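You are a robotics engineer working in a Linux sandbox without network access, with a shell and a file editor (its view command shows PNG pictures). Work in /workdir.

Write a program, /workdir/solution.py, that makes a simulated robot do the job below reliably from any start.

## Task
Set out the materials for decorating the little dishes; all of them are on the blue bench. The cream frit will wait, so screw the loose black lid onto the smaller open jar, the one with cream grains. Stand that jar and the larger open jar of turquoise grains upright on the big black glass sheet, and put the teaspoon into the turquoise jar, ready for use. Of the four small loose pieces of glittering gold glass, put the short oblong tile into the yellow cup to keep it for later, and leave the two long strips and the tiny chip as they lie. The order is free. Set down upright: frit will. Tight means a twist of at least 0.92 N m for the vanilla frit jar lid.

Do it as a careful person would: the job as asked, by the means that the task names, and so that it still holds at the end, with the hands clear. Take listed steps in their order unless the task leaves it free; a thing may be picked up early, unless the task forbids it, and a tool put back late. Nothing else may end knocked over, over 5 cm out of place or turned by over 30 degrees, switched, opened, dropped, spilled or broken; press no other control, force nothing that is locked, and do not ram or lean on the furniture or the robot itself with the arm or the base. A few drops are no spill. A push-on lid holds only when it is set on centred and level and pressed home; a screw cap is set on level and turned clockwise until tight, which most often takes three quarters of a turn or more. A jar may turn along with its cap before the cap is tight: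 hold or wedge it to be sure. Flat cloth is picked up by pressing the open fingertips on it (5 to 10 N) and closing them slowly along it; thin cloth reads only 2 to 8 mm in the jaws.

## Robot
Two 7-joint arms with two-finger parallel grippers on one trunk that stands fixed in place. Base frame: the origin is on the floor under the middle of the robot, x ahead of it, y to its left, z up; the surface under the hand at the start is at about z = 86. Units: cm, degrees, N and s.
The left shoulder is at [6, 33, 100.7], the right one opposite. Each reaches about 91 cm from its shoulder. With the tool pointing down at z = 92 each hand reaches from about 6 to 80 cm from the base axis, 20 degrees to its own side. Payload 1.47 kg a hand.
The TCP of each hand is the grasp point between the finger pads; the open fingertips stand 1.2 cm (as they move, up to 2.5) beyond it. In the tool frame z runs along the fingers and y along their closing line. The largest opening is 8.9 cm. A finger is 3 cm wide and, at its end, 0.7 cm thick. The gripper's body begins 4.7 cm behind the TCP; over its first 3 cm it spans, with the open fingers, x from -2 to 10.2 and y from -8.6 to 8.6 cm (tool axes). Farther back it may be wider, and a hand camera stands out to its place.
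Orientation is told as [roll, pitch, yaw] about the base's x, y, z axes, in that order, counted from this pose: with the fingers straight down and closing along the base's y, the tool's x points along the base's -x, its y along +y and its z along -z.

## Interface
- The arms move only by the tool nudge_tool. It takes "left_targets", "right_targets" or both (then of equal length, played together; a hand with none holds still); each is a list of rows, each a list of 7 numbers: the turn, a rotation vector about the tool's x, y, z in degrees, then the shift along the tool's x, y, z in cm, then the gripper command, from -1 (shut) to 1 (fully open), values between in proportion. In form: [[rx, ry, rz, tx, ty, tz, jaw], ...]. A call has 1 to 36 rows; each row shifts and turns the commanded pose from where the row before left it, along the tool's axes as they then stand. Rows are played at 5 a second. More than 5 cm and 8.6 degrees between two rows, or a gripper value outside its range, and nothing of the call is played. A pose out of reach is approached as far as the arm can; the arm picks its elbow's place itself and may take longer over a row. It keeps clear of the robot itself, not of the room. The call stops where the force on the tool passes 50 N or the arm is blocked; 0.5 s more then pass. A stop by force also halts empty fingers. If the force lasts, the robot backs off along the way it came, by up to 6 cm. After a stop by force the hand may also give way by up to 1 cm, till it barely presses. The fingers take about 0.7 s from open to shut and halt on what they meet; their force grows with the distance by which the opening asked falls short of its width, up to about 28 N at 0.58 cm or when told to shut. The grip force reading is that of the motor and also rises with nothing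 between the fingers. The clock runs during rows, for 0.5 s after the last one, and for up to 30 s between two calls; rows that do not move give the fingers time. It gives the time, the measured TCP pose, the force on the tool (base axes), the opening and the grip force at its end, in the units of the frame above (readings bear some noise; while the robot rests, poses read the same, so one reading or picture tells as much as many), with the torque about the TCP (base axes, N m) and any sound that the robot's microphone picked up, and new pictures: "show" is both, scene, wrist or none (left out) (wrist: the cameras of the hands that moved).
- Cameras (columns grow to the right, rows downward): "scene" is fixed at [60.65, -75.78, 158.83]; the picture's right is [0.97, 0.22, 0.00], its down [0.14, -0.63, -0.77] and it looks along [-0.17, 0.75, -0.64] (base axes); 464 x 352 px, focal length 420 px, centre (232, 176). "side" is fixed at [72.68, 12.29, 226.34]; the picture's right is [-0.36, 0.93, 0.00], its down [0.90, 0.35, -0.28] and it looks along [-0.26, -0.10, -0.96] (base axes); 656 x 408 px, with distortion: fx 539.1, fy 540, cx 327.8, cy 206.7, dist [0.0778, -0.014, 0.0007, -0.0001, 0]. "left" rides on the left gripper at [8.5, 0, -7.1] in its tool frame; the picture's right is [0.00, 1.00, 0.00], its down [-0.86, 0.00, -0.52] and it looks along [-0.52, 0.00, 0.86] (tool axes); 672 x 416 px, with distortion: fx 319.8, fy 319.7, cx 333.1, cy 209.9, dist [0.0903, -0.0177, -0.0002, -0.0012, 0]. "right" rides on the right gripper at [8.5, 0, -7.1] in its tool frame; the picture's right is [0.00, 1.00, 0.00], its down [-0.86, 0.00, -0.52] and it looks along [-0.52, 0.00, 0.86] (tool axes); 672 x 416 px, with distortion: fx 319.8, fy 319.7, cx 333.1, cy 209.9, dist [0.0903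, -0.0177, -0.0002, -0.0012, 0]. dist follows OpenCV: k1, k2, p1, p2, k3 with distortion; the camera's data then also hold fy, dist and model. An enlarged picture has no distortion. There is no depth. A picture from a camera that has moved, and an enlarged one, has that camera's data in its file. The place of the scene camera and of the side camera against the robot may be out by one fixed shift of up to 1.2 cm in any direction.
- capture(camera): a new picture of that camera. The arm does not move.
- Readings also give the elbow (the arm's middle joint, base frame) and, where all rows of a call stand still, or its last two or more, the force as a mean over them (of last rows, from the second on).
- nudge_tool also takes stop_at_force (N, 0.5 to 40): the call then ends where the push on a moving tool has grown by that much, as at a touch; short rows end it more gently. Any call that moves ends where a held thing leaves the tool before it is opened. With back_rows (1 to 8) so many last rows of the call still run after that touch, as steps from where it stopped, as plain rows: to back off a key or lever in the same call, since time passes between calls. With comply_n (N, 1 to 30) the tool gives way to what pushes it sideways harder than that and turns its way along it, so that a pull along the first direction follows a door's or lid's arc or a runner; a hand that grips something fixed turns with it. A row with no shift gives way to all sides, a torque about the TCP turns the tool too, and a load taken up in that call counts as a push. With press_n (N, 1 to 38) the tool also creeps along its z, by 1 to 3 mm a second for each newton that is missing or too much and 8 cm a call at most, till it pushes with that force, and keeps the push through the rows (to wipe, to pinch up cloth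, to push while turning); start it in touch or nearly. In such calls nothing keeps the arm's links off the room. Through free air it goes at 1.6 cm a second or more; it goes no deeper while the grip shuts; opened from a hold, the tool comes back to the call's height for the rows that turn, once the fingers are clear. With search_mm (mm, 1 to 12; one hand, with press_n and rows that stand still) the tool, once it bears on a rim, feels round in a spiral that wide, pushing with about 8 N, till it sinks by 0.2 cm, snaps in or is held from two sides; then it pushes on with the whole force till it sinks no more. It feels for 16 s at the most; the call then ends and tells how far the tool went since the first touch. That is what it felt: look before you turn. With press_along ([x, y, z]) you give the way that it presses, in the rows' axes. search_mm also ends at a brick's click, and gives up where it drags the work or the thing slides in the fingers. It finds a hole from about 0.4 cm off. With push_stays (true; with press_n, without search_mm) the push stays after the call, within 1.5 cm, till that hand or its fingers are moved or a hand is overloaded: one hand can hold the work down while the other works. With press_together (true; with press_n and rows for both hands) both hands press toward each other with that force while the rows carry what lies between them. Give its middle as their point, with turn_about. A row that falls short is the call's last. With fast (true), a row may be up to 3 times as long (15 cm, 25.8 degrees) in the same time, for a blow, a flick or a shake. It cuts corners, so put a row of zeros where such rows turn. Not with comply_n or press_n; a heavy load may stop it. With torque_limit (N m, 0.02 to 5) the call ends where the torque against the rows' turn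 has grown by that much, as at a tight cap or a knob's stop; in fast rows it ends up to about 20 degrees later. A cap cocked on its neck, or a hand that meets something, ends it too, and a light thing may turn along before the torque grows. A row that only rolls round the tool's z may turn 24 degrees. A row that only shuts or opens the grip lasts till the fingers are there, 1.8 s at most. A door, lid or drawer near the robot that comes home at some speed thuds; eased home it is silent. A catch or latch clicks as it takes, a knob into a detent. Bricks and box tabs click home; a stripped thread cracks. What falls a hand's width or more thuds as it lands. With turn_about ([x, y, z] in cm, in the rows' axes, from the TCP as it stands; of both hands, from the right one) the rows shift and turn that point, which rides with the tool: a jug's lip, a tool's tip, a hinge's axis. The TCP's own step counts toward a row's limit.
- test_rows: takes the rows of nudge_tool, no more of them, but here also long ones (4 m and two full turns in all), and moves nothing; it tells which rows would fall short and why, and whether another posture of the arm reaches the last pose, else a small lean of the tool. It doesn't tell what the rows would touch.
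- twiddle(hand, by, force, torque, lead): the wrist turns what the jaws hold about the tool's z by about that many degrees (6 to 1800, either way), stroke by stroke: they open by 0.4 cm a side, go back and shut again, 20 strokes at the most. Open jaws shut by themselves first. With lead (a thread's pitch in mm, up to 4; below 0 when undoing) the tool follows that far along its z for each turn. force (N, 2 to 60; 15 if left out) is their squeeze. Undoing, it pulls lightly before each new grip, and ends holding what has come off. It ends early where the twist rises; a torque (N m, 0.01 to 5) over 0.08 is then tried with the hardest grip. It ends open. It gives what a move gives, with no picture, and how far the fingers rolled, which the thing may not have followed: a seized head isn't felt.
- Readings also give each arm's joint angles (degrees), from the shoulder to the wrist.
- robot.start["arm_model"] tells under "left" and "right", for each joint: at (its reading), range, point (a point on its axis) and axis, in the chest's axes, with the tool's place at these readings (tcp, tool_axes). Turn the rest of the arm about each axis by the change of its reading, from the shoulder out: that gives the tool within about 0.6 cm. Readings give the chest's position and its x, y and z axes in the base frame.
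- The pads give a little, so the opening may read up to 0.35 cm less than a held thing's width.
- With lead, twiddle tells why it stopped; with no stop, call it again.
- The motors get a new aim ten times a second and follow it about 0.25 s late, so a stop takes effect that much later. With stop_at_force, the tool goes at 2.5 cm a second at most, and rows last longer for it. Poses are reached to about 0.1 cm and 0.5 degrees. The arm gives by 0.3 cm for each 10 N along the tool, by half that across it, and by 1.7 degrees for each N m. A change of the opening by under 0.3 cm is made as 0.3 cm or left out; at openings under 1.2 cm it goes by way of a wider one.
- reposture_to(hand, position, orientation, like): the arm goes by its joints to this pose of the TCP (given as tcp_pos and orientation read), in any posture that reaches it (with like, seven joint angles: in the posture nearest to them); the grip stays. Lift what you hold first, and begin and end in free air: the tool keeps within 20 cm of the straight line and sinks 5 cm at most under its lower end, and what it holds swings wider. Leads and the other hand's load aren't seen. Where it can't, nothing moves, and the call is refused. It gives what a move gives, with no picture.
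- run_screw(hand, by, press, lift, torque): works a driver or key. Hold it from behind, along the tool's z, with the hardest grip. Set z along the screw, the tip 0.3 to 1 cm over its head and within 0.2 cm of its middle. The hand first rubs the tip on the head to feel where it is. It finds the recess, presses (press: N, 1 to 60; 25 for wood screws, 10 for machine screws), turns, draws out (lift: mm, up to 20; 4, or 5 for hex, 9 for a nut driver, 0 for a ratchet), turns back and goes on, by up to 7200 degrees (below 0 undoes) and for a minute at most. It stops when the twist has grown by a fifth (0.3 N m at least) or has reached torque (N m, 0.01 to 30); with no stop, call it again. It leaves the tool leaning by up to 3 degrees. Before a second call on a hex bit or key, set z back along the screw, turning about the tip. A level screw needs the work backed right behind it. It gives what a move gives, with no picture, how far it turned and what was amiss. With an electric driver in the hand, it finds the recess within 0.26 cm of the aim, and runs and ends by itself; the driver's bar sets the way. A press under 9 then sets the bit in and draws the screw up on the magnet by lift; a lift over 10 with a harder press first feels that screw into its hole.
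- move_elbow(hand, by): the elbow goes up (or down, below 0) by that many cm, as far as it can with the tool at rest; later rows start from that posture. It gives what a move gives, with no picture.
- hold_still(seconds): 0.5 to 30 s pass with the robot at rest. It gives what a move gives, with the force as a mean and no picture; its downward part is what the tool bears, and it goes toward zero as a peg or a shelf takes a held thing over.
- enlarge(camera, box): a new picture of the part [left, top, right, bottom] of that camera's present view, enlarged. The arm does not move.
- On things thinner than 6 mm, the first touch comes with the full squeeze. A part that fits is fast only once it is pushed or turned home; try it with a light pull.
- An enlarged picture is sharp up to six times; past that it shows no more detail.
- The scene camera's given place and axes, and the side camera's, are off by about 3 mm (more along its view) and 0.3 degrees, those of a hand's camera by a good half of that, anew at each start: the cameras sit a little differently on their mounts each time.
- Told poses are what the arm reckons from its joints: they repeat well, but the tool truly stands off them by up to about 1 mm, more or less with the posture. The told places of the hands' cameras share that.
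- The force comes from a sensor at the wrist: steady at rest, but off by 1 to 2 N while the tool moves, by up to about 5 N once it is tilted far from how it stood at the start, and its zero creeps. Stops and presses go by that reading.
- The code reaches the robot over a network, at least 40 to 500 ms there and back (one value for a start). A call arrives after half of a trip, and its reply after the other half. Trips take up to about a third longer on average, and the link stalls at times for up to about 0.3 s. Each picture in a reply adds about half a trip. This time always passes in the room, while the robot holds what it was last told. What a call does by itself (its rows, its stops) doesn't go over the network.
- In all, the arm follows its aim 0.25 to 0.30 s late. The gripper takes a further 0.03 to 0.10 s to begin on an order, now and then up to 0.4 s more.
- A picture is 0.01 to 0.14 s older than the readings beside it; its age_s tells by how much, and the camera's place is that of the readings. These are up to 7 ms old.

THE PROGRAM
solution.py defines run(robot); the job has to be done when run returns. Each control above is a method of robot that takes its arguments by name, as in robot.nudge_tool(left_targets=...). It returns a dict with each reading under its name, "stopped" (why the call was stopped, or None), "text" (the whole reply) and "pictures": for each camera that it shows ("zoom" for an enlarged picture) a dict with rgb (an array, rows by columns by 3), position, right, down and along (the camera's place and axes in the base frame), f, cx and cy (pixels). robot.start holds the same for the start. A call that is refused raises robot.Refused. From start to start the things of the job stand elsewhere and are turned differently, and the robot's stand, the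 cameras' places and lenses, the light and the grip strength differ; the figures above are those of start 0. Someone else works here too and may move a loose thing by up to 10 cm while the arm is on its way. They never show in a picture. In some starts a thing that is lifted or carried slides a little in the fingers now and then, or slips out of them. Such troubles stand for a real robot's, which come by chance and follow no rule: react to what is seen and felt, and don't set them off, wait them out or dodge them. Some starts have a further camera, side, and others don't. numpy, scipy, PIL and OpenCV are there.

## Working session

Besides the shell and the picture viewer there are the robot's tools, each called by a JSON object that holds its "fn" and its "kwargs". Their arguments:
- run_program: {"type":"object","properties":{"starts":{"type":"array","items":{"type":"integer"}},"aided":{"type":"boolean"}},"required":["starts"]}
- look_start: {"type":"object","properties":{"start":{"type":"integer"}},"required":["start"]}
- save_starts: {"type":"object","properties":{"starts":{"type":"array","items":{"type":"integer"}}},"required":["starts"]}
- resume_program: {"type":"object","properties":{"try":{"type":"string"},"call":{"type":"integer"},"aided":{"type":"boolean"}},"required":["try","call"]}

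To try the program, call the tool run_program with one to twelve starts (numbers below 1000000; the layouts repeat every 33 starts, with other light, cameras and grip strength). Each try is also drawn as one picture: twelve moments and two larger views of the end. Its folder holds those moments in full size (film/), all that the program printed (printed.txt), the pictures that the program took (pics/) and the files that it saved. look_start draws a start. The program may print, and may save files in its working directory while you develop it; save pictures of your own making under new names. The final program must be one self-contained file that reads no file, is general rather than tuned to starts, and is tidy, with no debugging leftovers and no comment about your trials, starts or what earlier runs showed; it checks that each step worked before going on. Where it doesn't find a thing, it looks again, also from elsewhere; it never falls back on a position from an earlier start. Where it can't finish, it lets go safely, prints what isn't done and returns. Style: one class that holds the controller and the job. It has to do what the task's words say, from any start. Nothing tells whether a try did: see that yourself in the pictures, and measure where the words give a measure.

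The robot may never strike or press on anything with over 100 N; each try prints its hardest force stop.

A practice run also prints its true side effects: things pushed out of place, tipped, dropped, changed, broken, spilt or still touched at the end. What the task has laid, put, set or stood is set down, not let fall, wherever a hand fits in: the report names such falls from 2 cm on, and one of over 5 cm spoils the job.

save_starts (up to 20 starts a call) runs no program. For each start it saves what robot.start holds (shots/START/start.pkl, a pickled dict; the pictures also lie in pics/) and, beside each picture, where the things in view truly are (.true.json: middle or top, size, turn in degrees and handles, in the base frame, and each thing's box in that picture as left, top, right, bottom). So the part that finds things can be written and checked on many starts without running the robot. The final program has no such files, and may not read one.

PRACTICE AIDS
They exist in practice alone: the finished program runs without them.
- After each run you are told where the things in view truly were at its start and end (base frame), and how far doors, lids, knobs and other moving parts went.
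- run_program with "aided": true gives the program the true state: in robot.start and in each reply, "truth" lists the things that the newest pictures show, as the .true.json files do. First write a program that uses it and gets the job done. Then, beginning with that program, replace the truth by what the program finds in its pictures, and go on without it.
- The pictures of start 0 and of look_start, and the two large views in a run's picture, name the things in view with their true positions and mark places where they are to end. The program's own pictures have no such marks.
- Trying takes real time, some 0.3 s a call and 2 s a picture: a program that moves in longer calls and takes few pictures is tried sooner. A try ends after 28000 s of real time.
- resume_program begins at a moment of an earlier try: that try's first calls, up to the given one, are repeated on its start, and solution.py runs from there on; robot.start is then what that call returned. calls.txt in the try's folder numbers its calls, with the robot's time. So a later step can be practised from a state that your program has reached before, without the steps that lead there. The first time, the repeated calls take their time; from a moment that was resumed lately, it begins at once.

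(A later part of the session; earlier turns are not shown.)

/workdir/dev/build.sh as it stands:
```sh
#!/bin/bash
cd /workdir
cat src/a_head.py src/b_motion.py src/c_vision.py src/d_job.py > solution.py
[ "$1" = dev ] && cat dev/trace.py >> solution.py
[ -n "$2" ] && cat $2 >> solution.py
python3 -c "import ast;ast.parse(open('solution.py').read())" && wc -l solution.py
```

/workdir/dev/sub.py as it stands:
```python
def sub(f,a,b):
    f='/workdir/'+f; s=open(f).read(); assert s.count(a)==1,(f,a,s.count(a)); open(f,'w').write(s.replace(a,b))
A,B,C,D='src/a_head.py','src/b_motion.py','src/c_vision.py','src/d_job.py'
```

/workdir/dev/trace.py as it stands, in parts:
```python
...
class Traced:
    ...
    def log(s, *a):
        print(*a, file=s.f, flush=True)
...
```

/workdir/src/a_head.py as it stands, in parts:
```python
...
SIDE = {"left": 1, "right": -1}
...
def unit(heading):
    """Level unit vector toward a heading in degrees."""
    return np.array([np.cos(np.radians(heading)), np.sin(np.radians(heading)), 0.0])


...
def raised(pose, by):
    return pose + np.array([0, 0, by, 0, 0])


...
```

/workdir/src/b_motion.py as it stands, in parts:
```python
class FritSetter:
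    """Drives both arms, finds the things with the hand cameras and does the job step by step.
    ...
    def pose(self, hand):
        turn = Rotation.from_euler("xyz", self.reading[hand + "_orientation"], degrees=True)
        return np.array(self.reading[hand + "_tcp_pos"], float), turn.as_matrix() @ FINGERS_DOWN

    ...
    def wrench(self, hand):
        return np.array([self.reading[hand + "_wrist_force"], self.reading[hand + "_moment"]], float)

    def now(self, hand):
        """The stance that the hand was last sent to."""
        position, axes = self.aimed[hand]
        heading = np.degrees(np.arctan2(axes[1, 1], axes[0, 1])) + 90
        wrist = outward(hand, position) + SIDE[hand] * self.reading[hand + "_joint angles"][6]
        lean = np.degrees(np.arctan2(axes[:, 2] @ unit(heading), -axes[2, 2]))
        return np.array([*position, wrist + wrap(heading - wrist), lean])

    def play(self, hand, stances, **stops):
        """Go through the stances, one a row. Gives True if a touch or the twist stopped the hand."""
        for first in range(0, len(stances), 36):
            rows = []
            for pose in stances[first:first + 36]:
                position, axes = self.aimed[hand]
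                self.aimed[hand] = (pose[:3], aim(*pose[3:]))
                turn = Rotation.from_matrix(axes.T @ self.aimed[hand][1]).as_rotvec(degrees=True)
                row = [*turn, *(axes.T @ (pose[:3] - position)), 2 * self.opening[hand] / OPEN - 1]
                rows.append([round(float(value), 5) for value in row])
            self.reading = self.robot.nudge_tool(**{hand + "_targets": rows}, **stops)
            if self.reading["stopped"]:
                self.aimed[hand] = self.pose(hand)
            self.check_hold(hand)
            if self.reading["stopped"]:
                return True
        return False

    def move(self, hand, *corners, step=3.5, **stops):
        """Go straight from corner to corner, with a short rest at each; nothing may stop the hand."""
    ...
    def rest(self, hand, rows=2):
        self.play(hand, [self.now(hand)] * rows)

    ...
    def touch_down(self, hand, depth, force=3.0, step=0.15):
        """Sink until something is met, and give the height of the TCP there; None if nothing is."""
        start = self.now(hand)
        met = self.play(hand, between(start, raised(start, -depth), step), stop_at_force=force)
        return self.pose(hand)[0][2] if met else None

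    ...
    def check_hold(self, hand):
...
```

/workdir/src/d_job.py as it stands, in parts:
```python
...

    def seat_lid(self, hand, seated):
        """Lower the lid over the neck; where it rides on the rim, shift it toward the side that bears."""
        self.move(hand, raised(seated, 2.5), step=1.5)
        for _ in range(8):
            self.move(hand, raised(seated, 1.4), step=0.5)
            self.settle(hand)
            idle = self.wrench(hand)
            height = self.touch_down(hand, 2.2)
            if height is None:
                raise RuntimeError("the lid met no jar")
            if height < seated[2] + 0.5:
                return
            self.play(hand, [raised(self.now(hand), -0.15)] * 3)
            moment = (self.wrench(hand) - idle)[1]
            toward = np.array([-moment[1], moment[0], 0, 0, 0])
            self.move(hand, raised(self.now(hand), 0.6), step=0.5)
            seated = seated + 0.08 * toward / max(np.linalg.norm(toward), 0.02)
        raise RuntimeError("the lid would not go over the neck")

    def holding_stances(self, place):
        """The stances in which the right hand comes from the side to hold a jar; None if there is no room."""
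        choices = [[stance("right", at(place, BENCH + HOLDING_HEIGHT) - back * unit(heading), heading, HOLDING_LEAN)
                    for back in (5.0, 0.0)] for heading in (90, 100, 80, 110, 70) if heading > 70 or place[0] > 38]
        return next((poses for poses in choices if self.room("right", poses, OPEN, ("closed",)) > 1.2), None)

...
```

View /tmp/v/a.png

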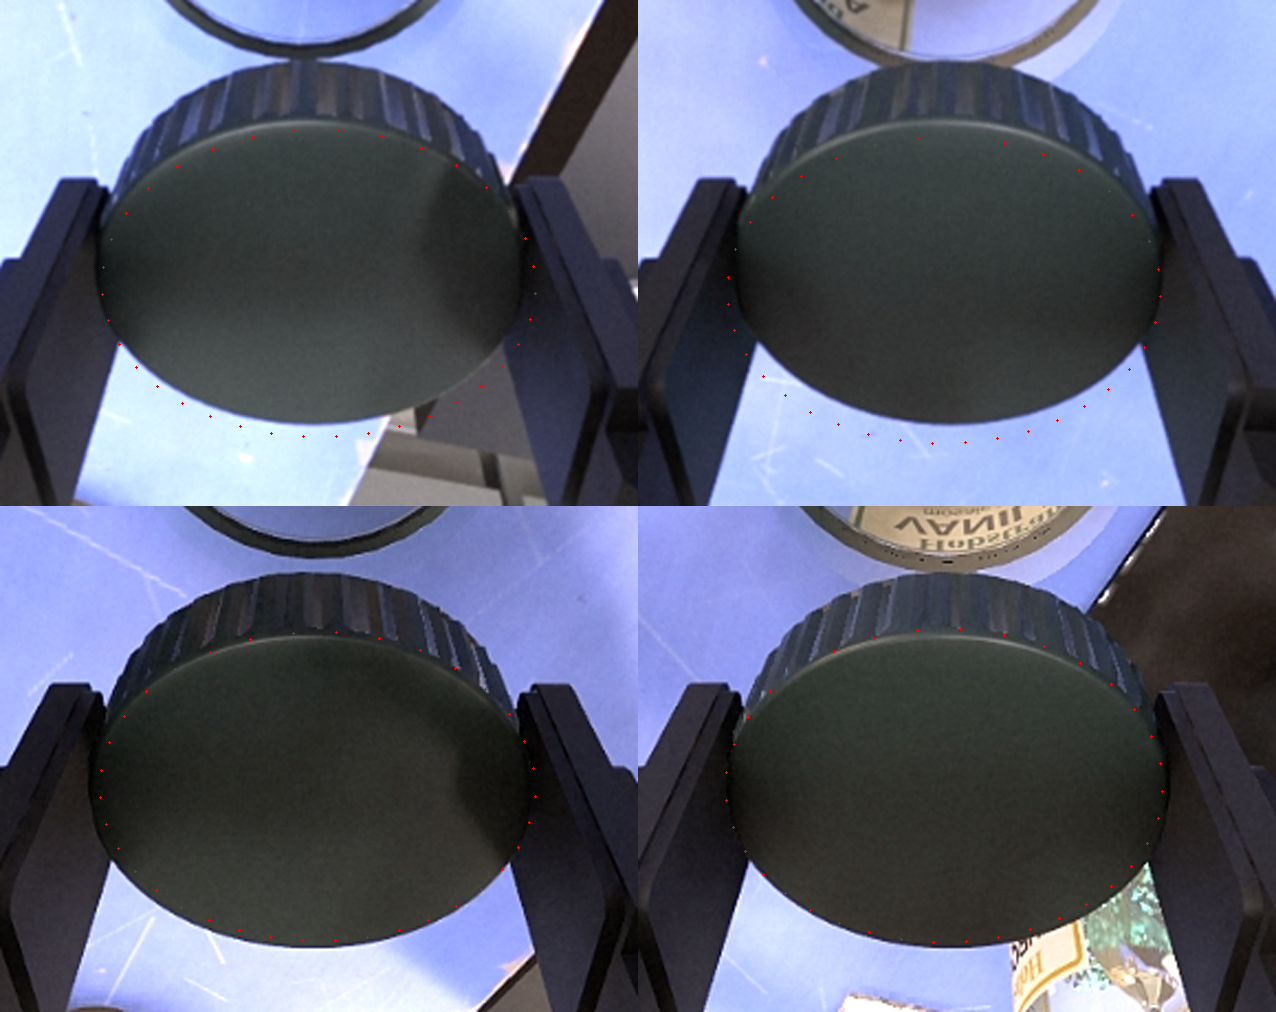

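```bash
cd /workdir && python3 - <<'E'
import sys; sys.path.insert(0,'dev')
from sub import *
sub(B,'''                self.aimed[hand] = self.pose(hand)
            self.check_hold(hand)''','''                self.aimed = {side: self.pose(side) for side in SIDE}
            self.check_hold(hand)''')
E
cat > dev/x_seat.py <<'E'


def run(robot):
    t = Traced(robot); j = FritSetter(t); h = 'left'
    j.opening[h] = 0.0
    j.play(h, [j.now(h)], stop_at_force=5)
    hole = np.array([35.03, 3.60]); head = j.now(h)[3]
    def truth():
        r = robot.capture(camera='left')
        t.log('   TRUTH', [(x['name'], x['centre'], x['tilt']) for x in r['truth'] if 'vanilla' in x['name']])
    for method, off, ang in [('B', .3, 0), ('B', .3, 130), ('B', .4, 240), ('A', .3, 0), ('A', .3, 130), ('A', .4, 240)]:
        t.log('=====', method, off, ang)
        p = np.array([*(hole + off * unit(ang)[:2]), 97.6, head, 0])
        j.move(h, raised(j.now(h), 97.6 - j.now(h)[2]), p, step=0.5)
        z = j.touch_down(h, 2.2)
        if z > 96.7:
            if method == 'A':
                j.play(h, [j.now(h)] * 3, press_n=8, search_mm=5)
                j.aimed[h] = j.pose(h)
            else:
                s = raised(j.now(h), -0.25)
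                j.play(h, [s + np.array([*(0.45 * k / 35 * unit(36 * k)), 0, 0]) for k in range(36)])
                j.touch_down(h, 1.5)
        truth()
        if j.pose(h)[0][2] < 96.7: hole = j.pose(h)[0][:2]
E
dev/build.sh dev dev/x_seat.py
```

```text
1057 solution.py
```

{"fn": "resume_program", "kwargs": {"try": "012_start1", "call": 85, "aided": true}}

```text
start 1: the program ran to its end; ended at 315 s after 28 calls; force stops 0; side effects: frit vanilla/cap is still touched; picture: runs/013_start1/film.png
truly, at the start (base frame, cm): dichroic glass tile middle [66.3, 13.7, 86.4], turned -123.0 degrees; frit cup middle [38.6, 40.0, 88.8], turned 88.0 degrees; vanilla frit jar middle [35.0, 3.8, 90.5], turned -54.0 degrees; big black glass sheet middle [66.4, -0.7, 86.1], turned -90.0 degrees; turquoise frit jar middle [40.7, -19.1, 91.5], turned 102.0 degrees; teaspoon middle [38.2, -33.1, 86.7], turned 136.0 degrees; vanilla frit jar lid middle [41.0, 14.0, 86.8], turned -90.0 degrees
truly, at the end (base frame, cm): dichroic glass tile middle [38.4, 39.7, 86.5], turned -127.0 degrees; frit cup middle [38.8, 40.3, 88.8], turned 88.0 degrees; vanilla frit jar middle [33.0, 5.0, 90.5], turned -60.0 degrees; big black glass sheet middle [66.4, -0.7, 86.1], turned -90.0 degrees; turquoise frit jar middle [59.1, -15.1, 91.8], turned 99.0 degrees; teaspoon middle [60.3, -16.7, 95.0], turned 129.0 degrees; vanilla frit jar lid middle [35.1, 3.9, 95.8], turned 94.0 degrees; wide dichroic glass strip middle [63.5, 12.9, 86.4], turned 129.0 degrees; thin dichroic glass strip middle [67.5, 11.5, 86.4], turned 45.0 degrees; clear glass square middle [58.5, -45.5, 86.1], turned -93.0 degrees; black glass square middle [58.5, -57.5, 86.1], turned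 -89.0 degrees; white glass square middle [58.5, -33.5, 86.1], turned -88.0 degrees; fused white glass blank middle [57.2, -70.5, 86.3], turned -92.0 degrees
```

```bash
cd /workdir && cut -c1-260 runs/013_start1/log.txt
```

```text
1 212.1  l n1 p=[34.94,3.88,97.49] o=[-0.1,0.1,-75.4] F=[0.2,0.0,0.4] M=[0.0,0.03,0.0] w=6.7 g=28.1 q7=152 
===== B 0.3 0
2 213.7  l n4 p=[35.43,3.55,97.6] o=[-0.1,0.1,-75.4] F=[0.1,-0.1,0.2] M=[0.02,0.01,0.0] w=6.7 g=27.9 q7=152 
3 215.6 touch_down l n15 p=[35.41,3.53,97.18] o=[-0.1,0.1,-75.4] F=[0.2,-0.1,0.9] M=[0.02,0.02,-0.01] w=6.7 g=28.2 q7=152 STOP stopped in row 6 (left hand): the force on the tool changed by as much as was asked; the c
4 223.5  l n36 p=[35.0,3.47,97.24] o=[0.0,-0.4,-75.5] F=[1.4,-0.1,4.7] M=[-0.01,0.11,0.0] w=6.7 g=27.6 q7=152 
5 224.9 touch_down l n10 p=[34.97,3.48,97.2] o=[0.0,-0.4,-75.5] F=[0.3,0.0,0.2] M=[0.01,0.06,0.0] w=6.7 g=28.0 q7=152 STOP stopped in row 3 (left hand): the force on the tool changed by as much as was asked; the c
   TRUTH [('vanilla frit jar', [35.0, 3.8, 90.5], 0), ('vanilla frit jar lid', [34.9, 3.7, 95.8], 1)]
===== B 0.3 130
6 226.8  l n4 p=[34.82,3.92,97.63] o=[-0.1,0.0,-75.5] F=[0.2,-0.1,0.2] M=[0.01,0.02,0.0] w=6.7 g=27.9 q7=152 
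7 228.6 touch_down l n15 p=[34.83,3.89,97.23] o=[-0.1,0.0,-75.5] F=[0.1,0.0,0.7] M=[0.01,0.02,-0.01] w=6.7 g=28.0 q7=152 STOP stopped in row 5 (left hand): the force on the tool changed by as much as was asked; the c
8 236.6  l n36 p=[34.43,3.91,97.2] o=[0.4,0.2,-75.5] F=[0.8,0.9,3.8] M=[-0.02,-0.04,0.01] w=6.7 g=27.8 q7=152 
9 237.9 touch_down l n10 p=[34.36,3.89,97.21] o=[0.5,0.0,-75.5] F=[0.6,0.1,1.4] M=[-0.02,0.02,0.01] w=6.7 g=27.3 q7=153 STOP stopped in row 3 (left hand): the force on the tool changed by as much as was asked; the c
   TRUTH [('vanilla frit jar', [35.0, 3.7, 90.5], 0), ('vanilla frit jar lid', [34.3, 4.1, 95.8], 1)]
===== B 0.4 240
10 240.1  l n5 p=[34.77,3.23,97.53] o=[-0.1,0.3,-75.5] F=[0.0,0.0,0.2] M=[0.0,0.0,-0.02] w=6.7 g=27.6 q7=152 
11 242.0 touch_down l n15 p=[34.82,3.19,97.14] o=[0.0,0.2,-75.4] F=[-0.2,-0.1,0.8] M=[0.0,0.0,0.0] w=6.7 g=27.9 q7=152 STOP stopped in row 6 (left hand): the force on the tool changed by as much as was asked; the c
12 250.0  l n36 p=[34.54,3.25,97.12] o=[-0.1,0.3,-75.3] F=[1.6,1.0,4.1] M=[0.1,-0.08,0.03] w=6.7 g=27.7 q7=152 
13 251.2 touch_down l n10 p=[34.47,3.22,97.16] o=[0.0,0.1,-75.3] F=[1.1,-0.3,0.6] M=[0.05,0.02,-0.01] w=6.7 g=27.9 q7=152 STOP stopped in row 2 (left hand): the force on the tool changed by as much as was asked; the c
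   TRUTH [('vanilla frit jar', [34.6, 3.8, 90.5], 0), ('vanilla frit jar lid', [34.3, 3.4, 95.8], 1)]
===== A 0.3 0
14 253.4  l n5 p=[35.2,3.65,97.57] o=[-0.5,0.0,-75.4] F=[0.2,-0.2,0.0] M=[0.04,0.04,-0.01] w=6.7 g=27.9 q7=151 
15 255.2 touch_down l n15 p=[35.2,3.6,97.18] o=[-0.5,0.0,-75.4] F=[0.3,0.0,1.0] M=[0.03,0.06,-0.01] w=6.7 g=28.0 q7=151 STOP stopped in row 6 (left hand): the force on the tool changed by as much as was asked; the c
16 272.6  l n3 p=[34.87,3.5,97.18] o=[-0.6,0.1,-74.4] F=[2.5,2.4,9.0] M=[0.21,0.1,-0.07] w=6.7 g=27.4 q7=152 
     | the left tool went since the first touch: [-0.34, 0.0, 0.01]
   TRUTH [('vanilla frit jar', [34.0, 4.2, 90.6], 2), ('vanilla frit jar lid', [34.8, 3.7, 95.8], 2)]
===== A 0.3 130
17 274.6  l n4 p=[34.54,3.84,97.16] o=[-0.2,-0.3,-75.1] F=[0.7,-1.0,2.5] M=[0.03,0.1,0.01] w=6.7 g=28.1 q7=151 
18 276.0 touch_down l n15 p=[34.52,3.84,97.17] o=[-0.2,-0.2,-75.2] F=[0.4,-0.2,1.5] M=[0.07,0.08,-0.03] w=6.7 g=27.6 q7=151 STOP stopped in row 3 (left hand): the force on the tool changed by as much as was asked; the c
19 293.4  l n3 p=[34.26,4.24,97.15] o=[-0.3,-0.4,-72.5] F=[-0.9,-1.6,8.4] M=[-0.03,0.3,0.02] w=6.7 g=27.9 q7=154 
     | the left tool went since the first touch: [-0.29, 0.45, -0.01]
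   TRUTH [('vanilla frit jar', [33.5, 5.0, 90.5], 0), ('vanilla frit jar lid', [34.2, 4.4, 95.8], 2)]
===== A 0.4 240
20 295.7  l n6 p=[34.76,3.48,97.22] o=[0.4,0.3,-75.6] F=[-1.3,0.4,3.8] M=[0.0,0.15,-0.04] w=6.7 g=27.8 q7=151 
21 297.0 touch_down l n15 p=[34.78,3.36,97.2] o=[0.5,0.3,-75.5] F=[0.3,0.3,1.2] M=[0.0,0.05,-0.01] w=6.7 g=27.8 q7=152 STOP stopped in row 3 (left hand): the force on the tool changed by as much as was asked; the c
22 314.4  l n3 p=[35.15,3.77,97.17] o=[-0.4,-0.2,-75.1] F=[-2.6,-0.6,8.8] M=[-0.11,0.32,-0.04] w=6.7 g=27.5 q7=150 
     | the left tool went since the first touch: [0.32, 0.43, 0.03]
   TRUTH [('vanilla frit jar', [33.0, 5.0, 90.5], 1), ('vanilla frit jar lid', [35.1, 3.9, 95.8], 2)]
```

```bash
cd /workdir && python3 - <<'E'
import sys; sys.path.insert(0,'dev')
from sub import *
s=open(D).read()
a=s.index('    def seat_lid('); b=s.index('    def holding_stances(')
s=s[:a]+'''    def seat_lid(self, hand, seated):
        """Lower the lid over the neck; where it rides on the rim, lift it and shift it toward the side that bears."""
        self.move(hand, raised(seated, 2.5), raised(seated, 1.5), step=1.0)
        for shift in np.linspace(0.14, 0.07, 12):
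            self.rest(hand, 3)
            idle = self.wrench(hand)
            height = self.touch_down(hand, 2.2, step=0.1)
            if height is None:
                raise RuntimeError("the lid met no jar")
            if height < seated[2] + 0.5:
                return
            self.play(hand, [raised(self.now(hand), -0.2)] * 3)
            force, moment = self.wrench(hand) - idle
            if force[2] > 1.5:
                toward = np.array([-moment[1], moment[0]])
                seated[:2] = self.pose(hand)[0][:2] + shift * toward / max(np.linalg.norm(toward), 0.02)
                self.move(hand, raised(self.now(hand), 0.5), raised(seated, self.now(hand)[2] + 0.5 - seated[2]), step=0.5)
        raise RuntimeError("the lid would not go over the neck")

'''+s[b:]
open(D,'w').write(s)
E
cat > dev/x_seat.py <<'E'


def run(robot):
    t = Traced(robot); j = FritSetter(t); h = 'left'
    j.opening[h] = 0.0
    j.play(h, [j.now(h)], stop_at_force=5)
    hole = np.array([35.03, 3.60]); head = j.now(h)[3]
    for d in ((1, 0.5, 1), (-1, -0.5, 0), (0, 0, -0.5)):
        j.move(h, j.now(h) + np.array([*d, 0, 0])); t.log('aim', j.now(h).round(2))
        for k in range(3): j.rest(h)
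    for off, ang in [(0, 0), (.2, 0), (.2, 130), (.2, 240), (.35, 60), (.35, 180), (.35, 300)]:
        t.log('=====', off, ang)
        p = np.array([*(hole + off * unit(ang)[:2]), 96.2, head, 0])
        j.move(h, raised(j.now(h), 98.0 - j.now(h)[2]), step=0.5)
        j.seat_lid(h, p)
        r = robot.capture(camera='left')
        t.log('   TRUTH', [(x['name'], x['centre'], x['tilt']) for x in r['truth'] if 'vanilla' in x['name']])
        hole = j.pose(h)[0][:2]
E
dev/build.sh dev dev/x_seat.py
```

```text
1050 solution.py
```

{"fn": "resume_program", "kwargs": {"try": "012_start1", "call": 85, "aided": true}}

```text
start 1: the program ran to its end; ended at 291 s after 48 calls; force stops 0; side effects: frit vanilla/cap is still touched; picture: runs/014_start1/film.png
truly, at the start (base frame, cm): dichroic glass tile middle [66.3, 13.7, 86.4], turned -123.0 degrees; frit cup middle [38.6, 40.0, 88.8], turned 88.0 degrees; vanilla frit jar middle [35.0, 3.8, 90.5], turned -54.0 degrees; big black glass sheet middle [66.4, -0.7, 86.1], turned -90.0 degrees; turquoise frit jar middle [40.7, -19.1, 91.5], turned 102.0 degrees; teaspoon middle [38.2, -33.1, 86.7], turned 136.0 degrees; vanilla frit jar lid middle [41.0, 14.0, 86.8], turned -90.0 degrees
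truly, at the end (base frame, cm): dichroic glass tile middle [38.4, 39.7, 86.5], turned -127.0 degrees; frit cup middle [38.8, 40.3, 88.8], turned 88.0 degrees; vanilla frit jar middle [35.0, 3.7, 90.5], turned -54.0 degrees; big black glass sheet middle [66.4, -0.7, 86.1], turned -90.0 degrees; turquoise frit jar middle [59.1, -15.1, 91.8], turned 99.0 degrees; teaspoon middle [60.3, -16.7, 95.0], turned 129.0 degrees; vanilla frit jar lid middle [35.0, 3.7, 94.9], turned 101.0 degrees; wide dichroic glass strip middle [63.5, 12.9, 86.4], turned 129.0 degrees; thin dichroic glass strip middle [67.5, 11.5, 86.4], turned 45.0 degrees; clear glass square middle [58.5, -45.5, 86.1], turned -93.0 degrees; black glass square middle [58.5, -57.5, 86.1], turned -89.0 degrees; white glass square middle [58.5, -33.5, 86.1], turned -88.0 degrees; fused white glass blank middle [57.2, -70.5, 86.3], turned -92.0 degrees
```

```bash
cd /workdir && cut -c1-150 runs/014_start1/log.txt | sed 's/ w=6.*//'
```

```text
1 212.1  l n1 p=[34.94,3.88,97.49] o=[-0.1,0.1,-75.4] F=[0.2,0.0,0.4] M=[0.0,0.03,0.0]
2 213.3  l n2 p=[35.97,4.35,98.49] o=[-0.1,0.2,-75.4] F=[0.2,-0.2,0.2] M=[0.03,0.03,0.0]
aim [ 35.93   4.38  98.48 104.6    0.3 ]
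3 214.5  l n2 p=[35.96,4.34,98.5] o=[-0.1,0.1,-75.4] F=[0.1,-0.1,0.2] M=[0.02,0.02,0.0]
4 215.7  l n2 p=[35.96,4.34,98.5] o=[-0.1,0.1,-75.4] F=[0.2,-0.1,0.3] M=[0.02,0.04,0.0]
5 216.8  l n2 p=[35.96,4.34,98.5] o=[-0.1,0.1,-75.4] F=[0.1,-0.1,0.2] M=[0.03,0.03,0.0]
6 218.0  l n2 p=[34.97,3.84,98.54] o=[-0.1,0.1,-75.4] F=[0.3,0.0,0.4] M=[0.01,0.06,-0.01]
aim [ 34.93   3.88  98.48 104.6    0.3 ]
7 219.2  l n2 p=[34.98,3.84,98.54] o=[-0.1,0.1,-75.4] F=[0.3,-0.1,0.4] M=[0.02,0.06,-0.01]
8 220.4  l n2 p=[34.98,3.84,98.54] o=[-0.1,0.1,-75.4] F=[0.4,0.0,0.4] M=[0.01,0.06,-0.01]
9 221.6  l n2 p=[34.98,3.84,98.54] o=[-0.1,0.1,-75.4] F=[0.3,0.0,0.3] M=[0.01,0.06,0.0]
10 222.8  l n2 p=[34.99,3.84,98.01] o=[-0.1,0.1,-75.4] F=[0.2,-0.1,0.5] M=[0.03,0.04,0.0]
aim [ 34.93   3.88  97.98 104.6    0.3 ]
11 224.0  l n2 p=[34.99,3.84,98.02] o=[-0.1,0.1,-75.4] F=[0.2,-0.1,0.4] M=[0.03,0.04,-0.01]
12 225.2  l n2 p=[34.99,3.84,98.02] o=[-0.1,0.1,-75.4] F=[0.2,-0.1,0.3] M=[0.03,0.04,-0.01]
13 226.3  l n2 p=[34.99,3.84,98.02] o=[-0.1,0.1,-75.4] F=[0.2,-0.1,0.4] M=[0.04,0.04,-0.01]
===== 0 0
14 227.6  l n2 p=[34.99,3.84,98.02] o=[-0.1,0.1,-75.4] F=[0.2,-0.2,0.4] M=[0.04,0.05,0.0]
15 229.1 seat_lid l n4 p=[35.05,3.56,97.64] o=[0.0,-0.2,-75.4] F=[0.3,-0.2,0.3] M=[0.03,0.05,-0.01]
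16 230.5 seat_lid l n3 p=[35.04,3.6,97.7] o=[0.0,-0.2,-75.4] F=[0.2,-0.2,0.2] M=[0.04,0.04,-0.01]
17 234.6 seat_lid>touch_down l n23 p=[35.11,3.55,96.21] o=[-0.1,-0.2,-75.4] F=[0.6,-0.1,1.0] M=[0.03,0.07,-0.01]
   TRUTH [('vanilla frit jar', [35.1, 3.7, 90.5], 0), ('vanilla frit jar lid', [35.0, 3.7, 94.9], 0)]
===== 0.2 0
18 236.7  l n5 p=[35.06,3.56,98.03] o=[0.0,-0.2,-75.4] F=[0.0,0.0,-2.2] M=[0.0,0.01,-0.01]
19 238.2 seat_lid l n4 p=[35.29,3.56,97.67] o=[0.0,-0.2,-75.4] F=[0.1,-0.1,-2.0] M=[0.01,0.03,-0.01]
20 239.6 seat_lid l n3 p=[35.29,3.56,97.68] o=[0.0,-0.2,-75.4] F=[0.1,-0.1,-1.9] M=[0.02,0.02,-0.01]
21 244.0 seat_lid>touch_down l n23 p=[35.31,3.58,96.22] o=[0.0,-0.2,-75.4] F=[0.0,-0.2,-2.0] M=[0.03,0.01,0.0]
   TRUTH [('vanilla frit jar', [35.3, 3.8, 90.5], 0), ('vanilla frit jar lid', [35.3, 3.7, 94.9], 0)]
===== 0.2 130
22 246.1  l n5 p=[35.31,3.6,98.02] o=[0.0,-0.2,-75.4] F=[0.1,-0.3,-2.1] M=[0.04,0.03,-0.02]
23 247.7 seat_lid l n4 p=[35.1,3.78,97.76] o=[-0.2,0.3,-75.4] F=[0.1,-0.2,-1.9] M=[0.03,0.03,-0.01]
24 249.1 seat_lid l n3 p=[35.1,3.78,97.77] o=[-0.2,0.3,-75.4] F=[0.1,-0.2,-2.0] M=[0.03,0.04,-0.01]
25 253.4 seat_lid>touch_down l n23 p=[35.17,3.75,96.21] o=[-0.2,0.3,-75.4] F=[0.1,-0.3,-1.8] M=[0.03,0.02,-0.01]
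   TRUTH [('vanilla frit jar', [35.1, 4.0, 90.5], 1), ('vanilla frit jar lid', [35.1, 3.9, 94.9], 1)]
===== 0.2 240
26 255.5  l n5 p=[35.1,3.7,97.99] o=[0.4,0.4,-75.5] F=[0.3,-0.3,-2.2] M=[0.04,0.04,-0.01]
27 257.2 seat_lid l n4 p=[35.0,3.57,97.74] o=[0.0,-0.2,-75.4] F=[0.1,-0.3,-1.8] M=[0.04,0.03,0.0]
28 258.5 seat_lid l n3 p=[34.98,3.56,97.66] o=[0.0,-0.2,-75.4] F=[0.2,-0.3,-1.8] M=[0.05,0.03,-0.01]
29 262.9 seat_lid>touch_down l n23 p=[35.03,3.56,96.21] o=[-0.1,-0.2,-75.4] F=[0.2,-0.4,-1.9] M=[0.05,0.03,-0.01]
   TRUTH [('vanilla frit jar', [35.0, 3.8, 90.5], 0), ('vanilla frit jar lid', [35.0, 3.7, 94.9], 0)]
===== 0.35 60
30 265.1  l n5 p=[35.01,3.55,98.06] o=[0.4,0.0,-75.4] F=[0.1,-0.3,-2.1] M=[0.04,0.03,-0.02]
31 266.6 seat_lid l n4 p=[35.24,3.89,97.71] o=[0.4,0.0,-75.4] F=[0.1,-0.2,-2.0] M=[0.04,0.03,-0.02]
32 268.0 seat_lid l n3 p=[35.24,3.88,97.72] o=[0.4,0.0,-75.4] F=[0.2,-0.2,-1.9] M=[0.04,0.03,-0.01]
33 272.4 seat_lid>touch_down l n23 p=[35.22,3.83,96.24] o=[0.4,0.0,-75.4] F=[0.3,-0.2,-1.7] M=[0.02,0.06,-0.01]
   TRUTH [('vanilla frit jar', [35.2, 4.1, 90.5], 1), ('vanilla frit jar lid', [35.2, 4.0, 94.9], 1)]
===== 0.35 180
34 274.6  l n5 p=[35.28,3.82,98.03] o=[-0.1,0.2,-75.5] F=[0.2,-0.3,-2.0] M=[0.06,0.03,-0.02]
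35 276.1 seat_lid l n4 p=[34.83,3.92,97.69] o=[-0.1,0.2,-75.5] F=[0.2,-0.2,-1.9] M=[0.03,0.05,-0.01]
36 277.5 seat_lid l n3 p=[34.84,3.91,97.7] o=[-0.1,0.2,-75.5] F=[0.2,-0.3,-1.8] M=[0.04,0.04,-0.01]
37 281.8 seat_lid>touch_down l n23 p=[34.87,3.9,96.22] o=[-0.1,0.2,-75.5] F=[0.1,-0.2,-1.9] M=[0.03,0.03,-0.01]
   TRUTH [('vanilla frit jar', [34.8, 4.1, 90.5], 1), ('vanilla frit jar lid', [34.8, 4.1, 94.9], 1)]
===== 0.35 300
38 283.9  l n5 p=[34.87,3.89,98.04] o=[-0.1,0.2,-75.5] F=[0.1,-0.3,-2.0] M=[0.05,0.02,-0.02]
39 285.5 seat_lid l n4 p=[34.99,3.58,97.72] o=[0.0,-0.2,-75.5] F=[0.1,-0.3,-2.0] M=[0.06,0.02,-0.01]
40 286.9 seat_lid l n3 p=[35.0,3.56,97.73] o=[0.0,-0.2,-75.5] F=[0.2,-0.3,-2.0] M=[0.06,0.03,-0.02]
41 291.0 seat_lid>touch_down l n23 p=[35.05,3.53,96.22] o=[0.0,-0.1,-75.5] F=[0.2,-0.4,-1.7] M=[0.06,0.04,-0.01]
   TRUTH [('vanilla frit jar', [35.0, 3.7, 90.5], 0), ('vanilla frit jar lid', [35.0, 3.7, 94.9], 0)]
```

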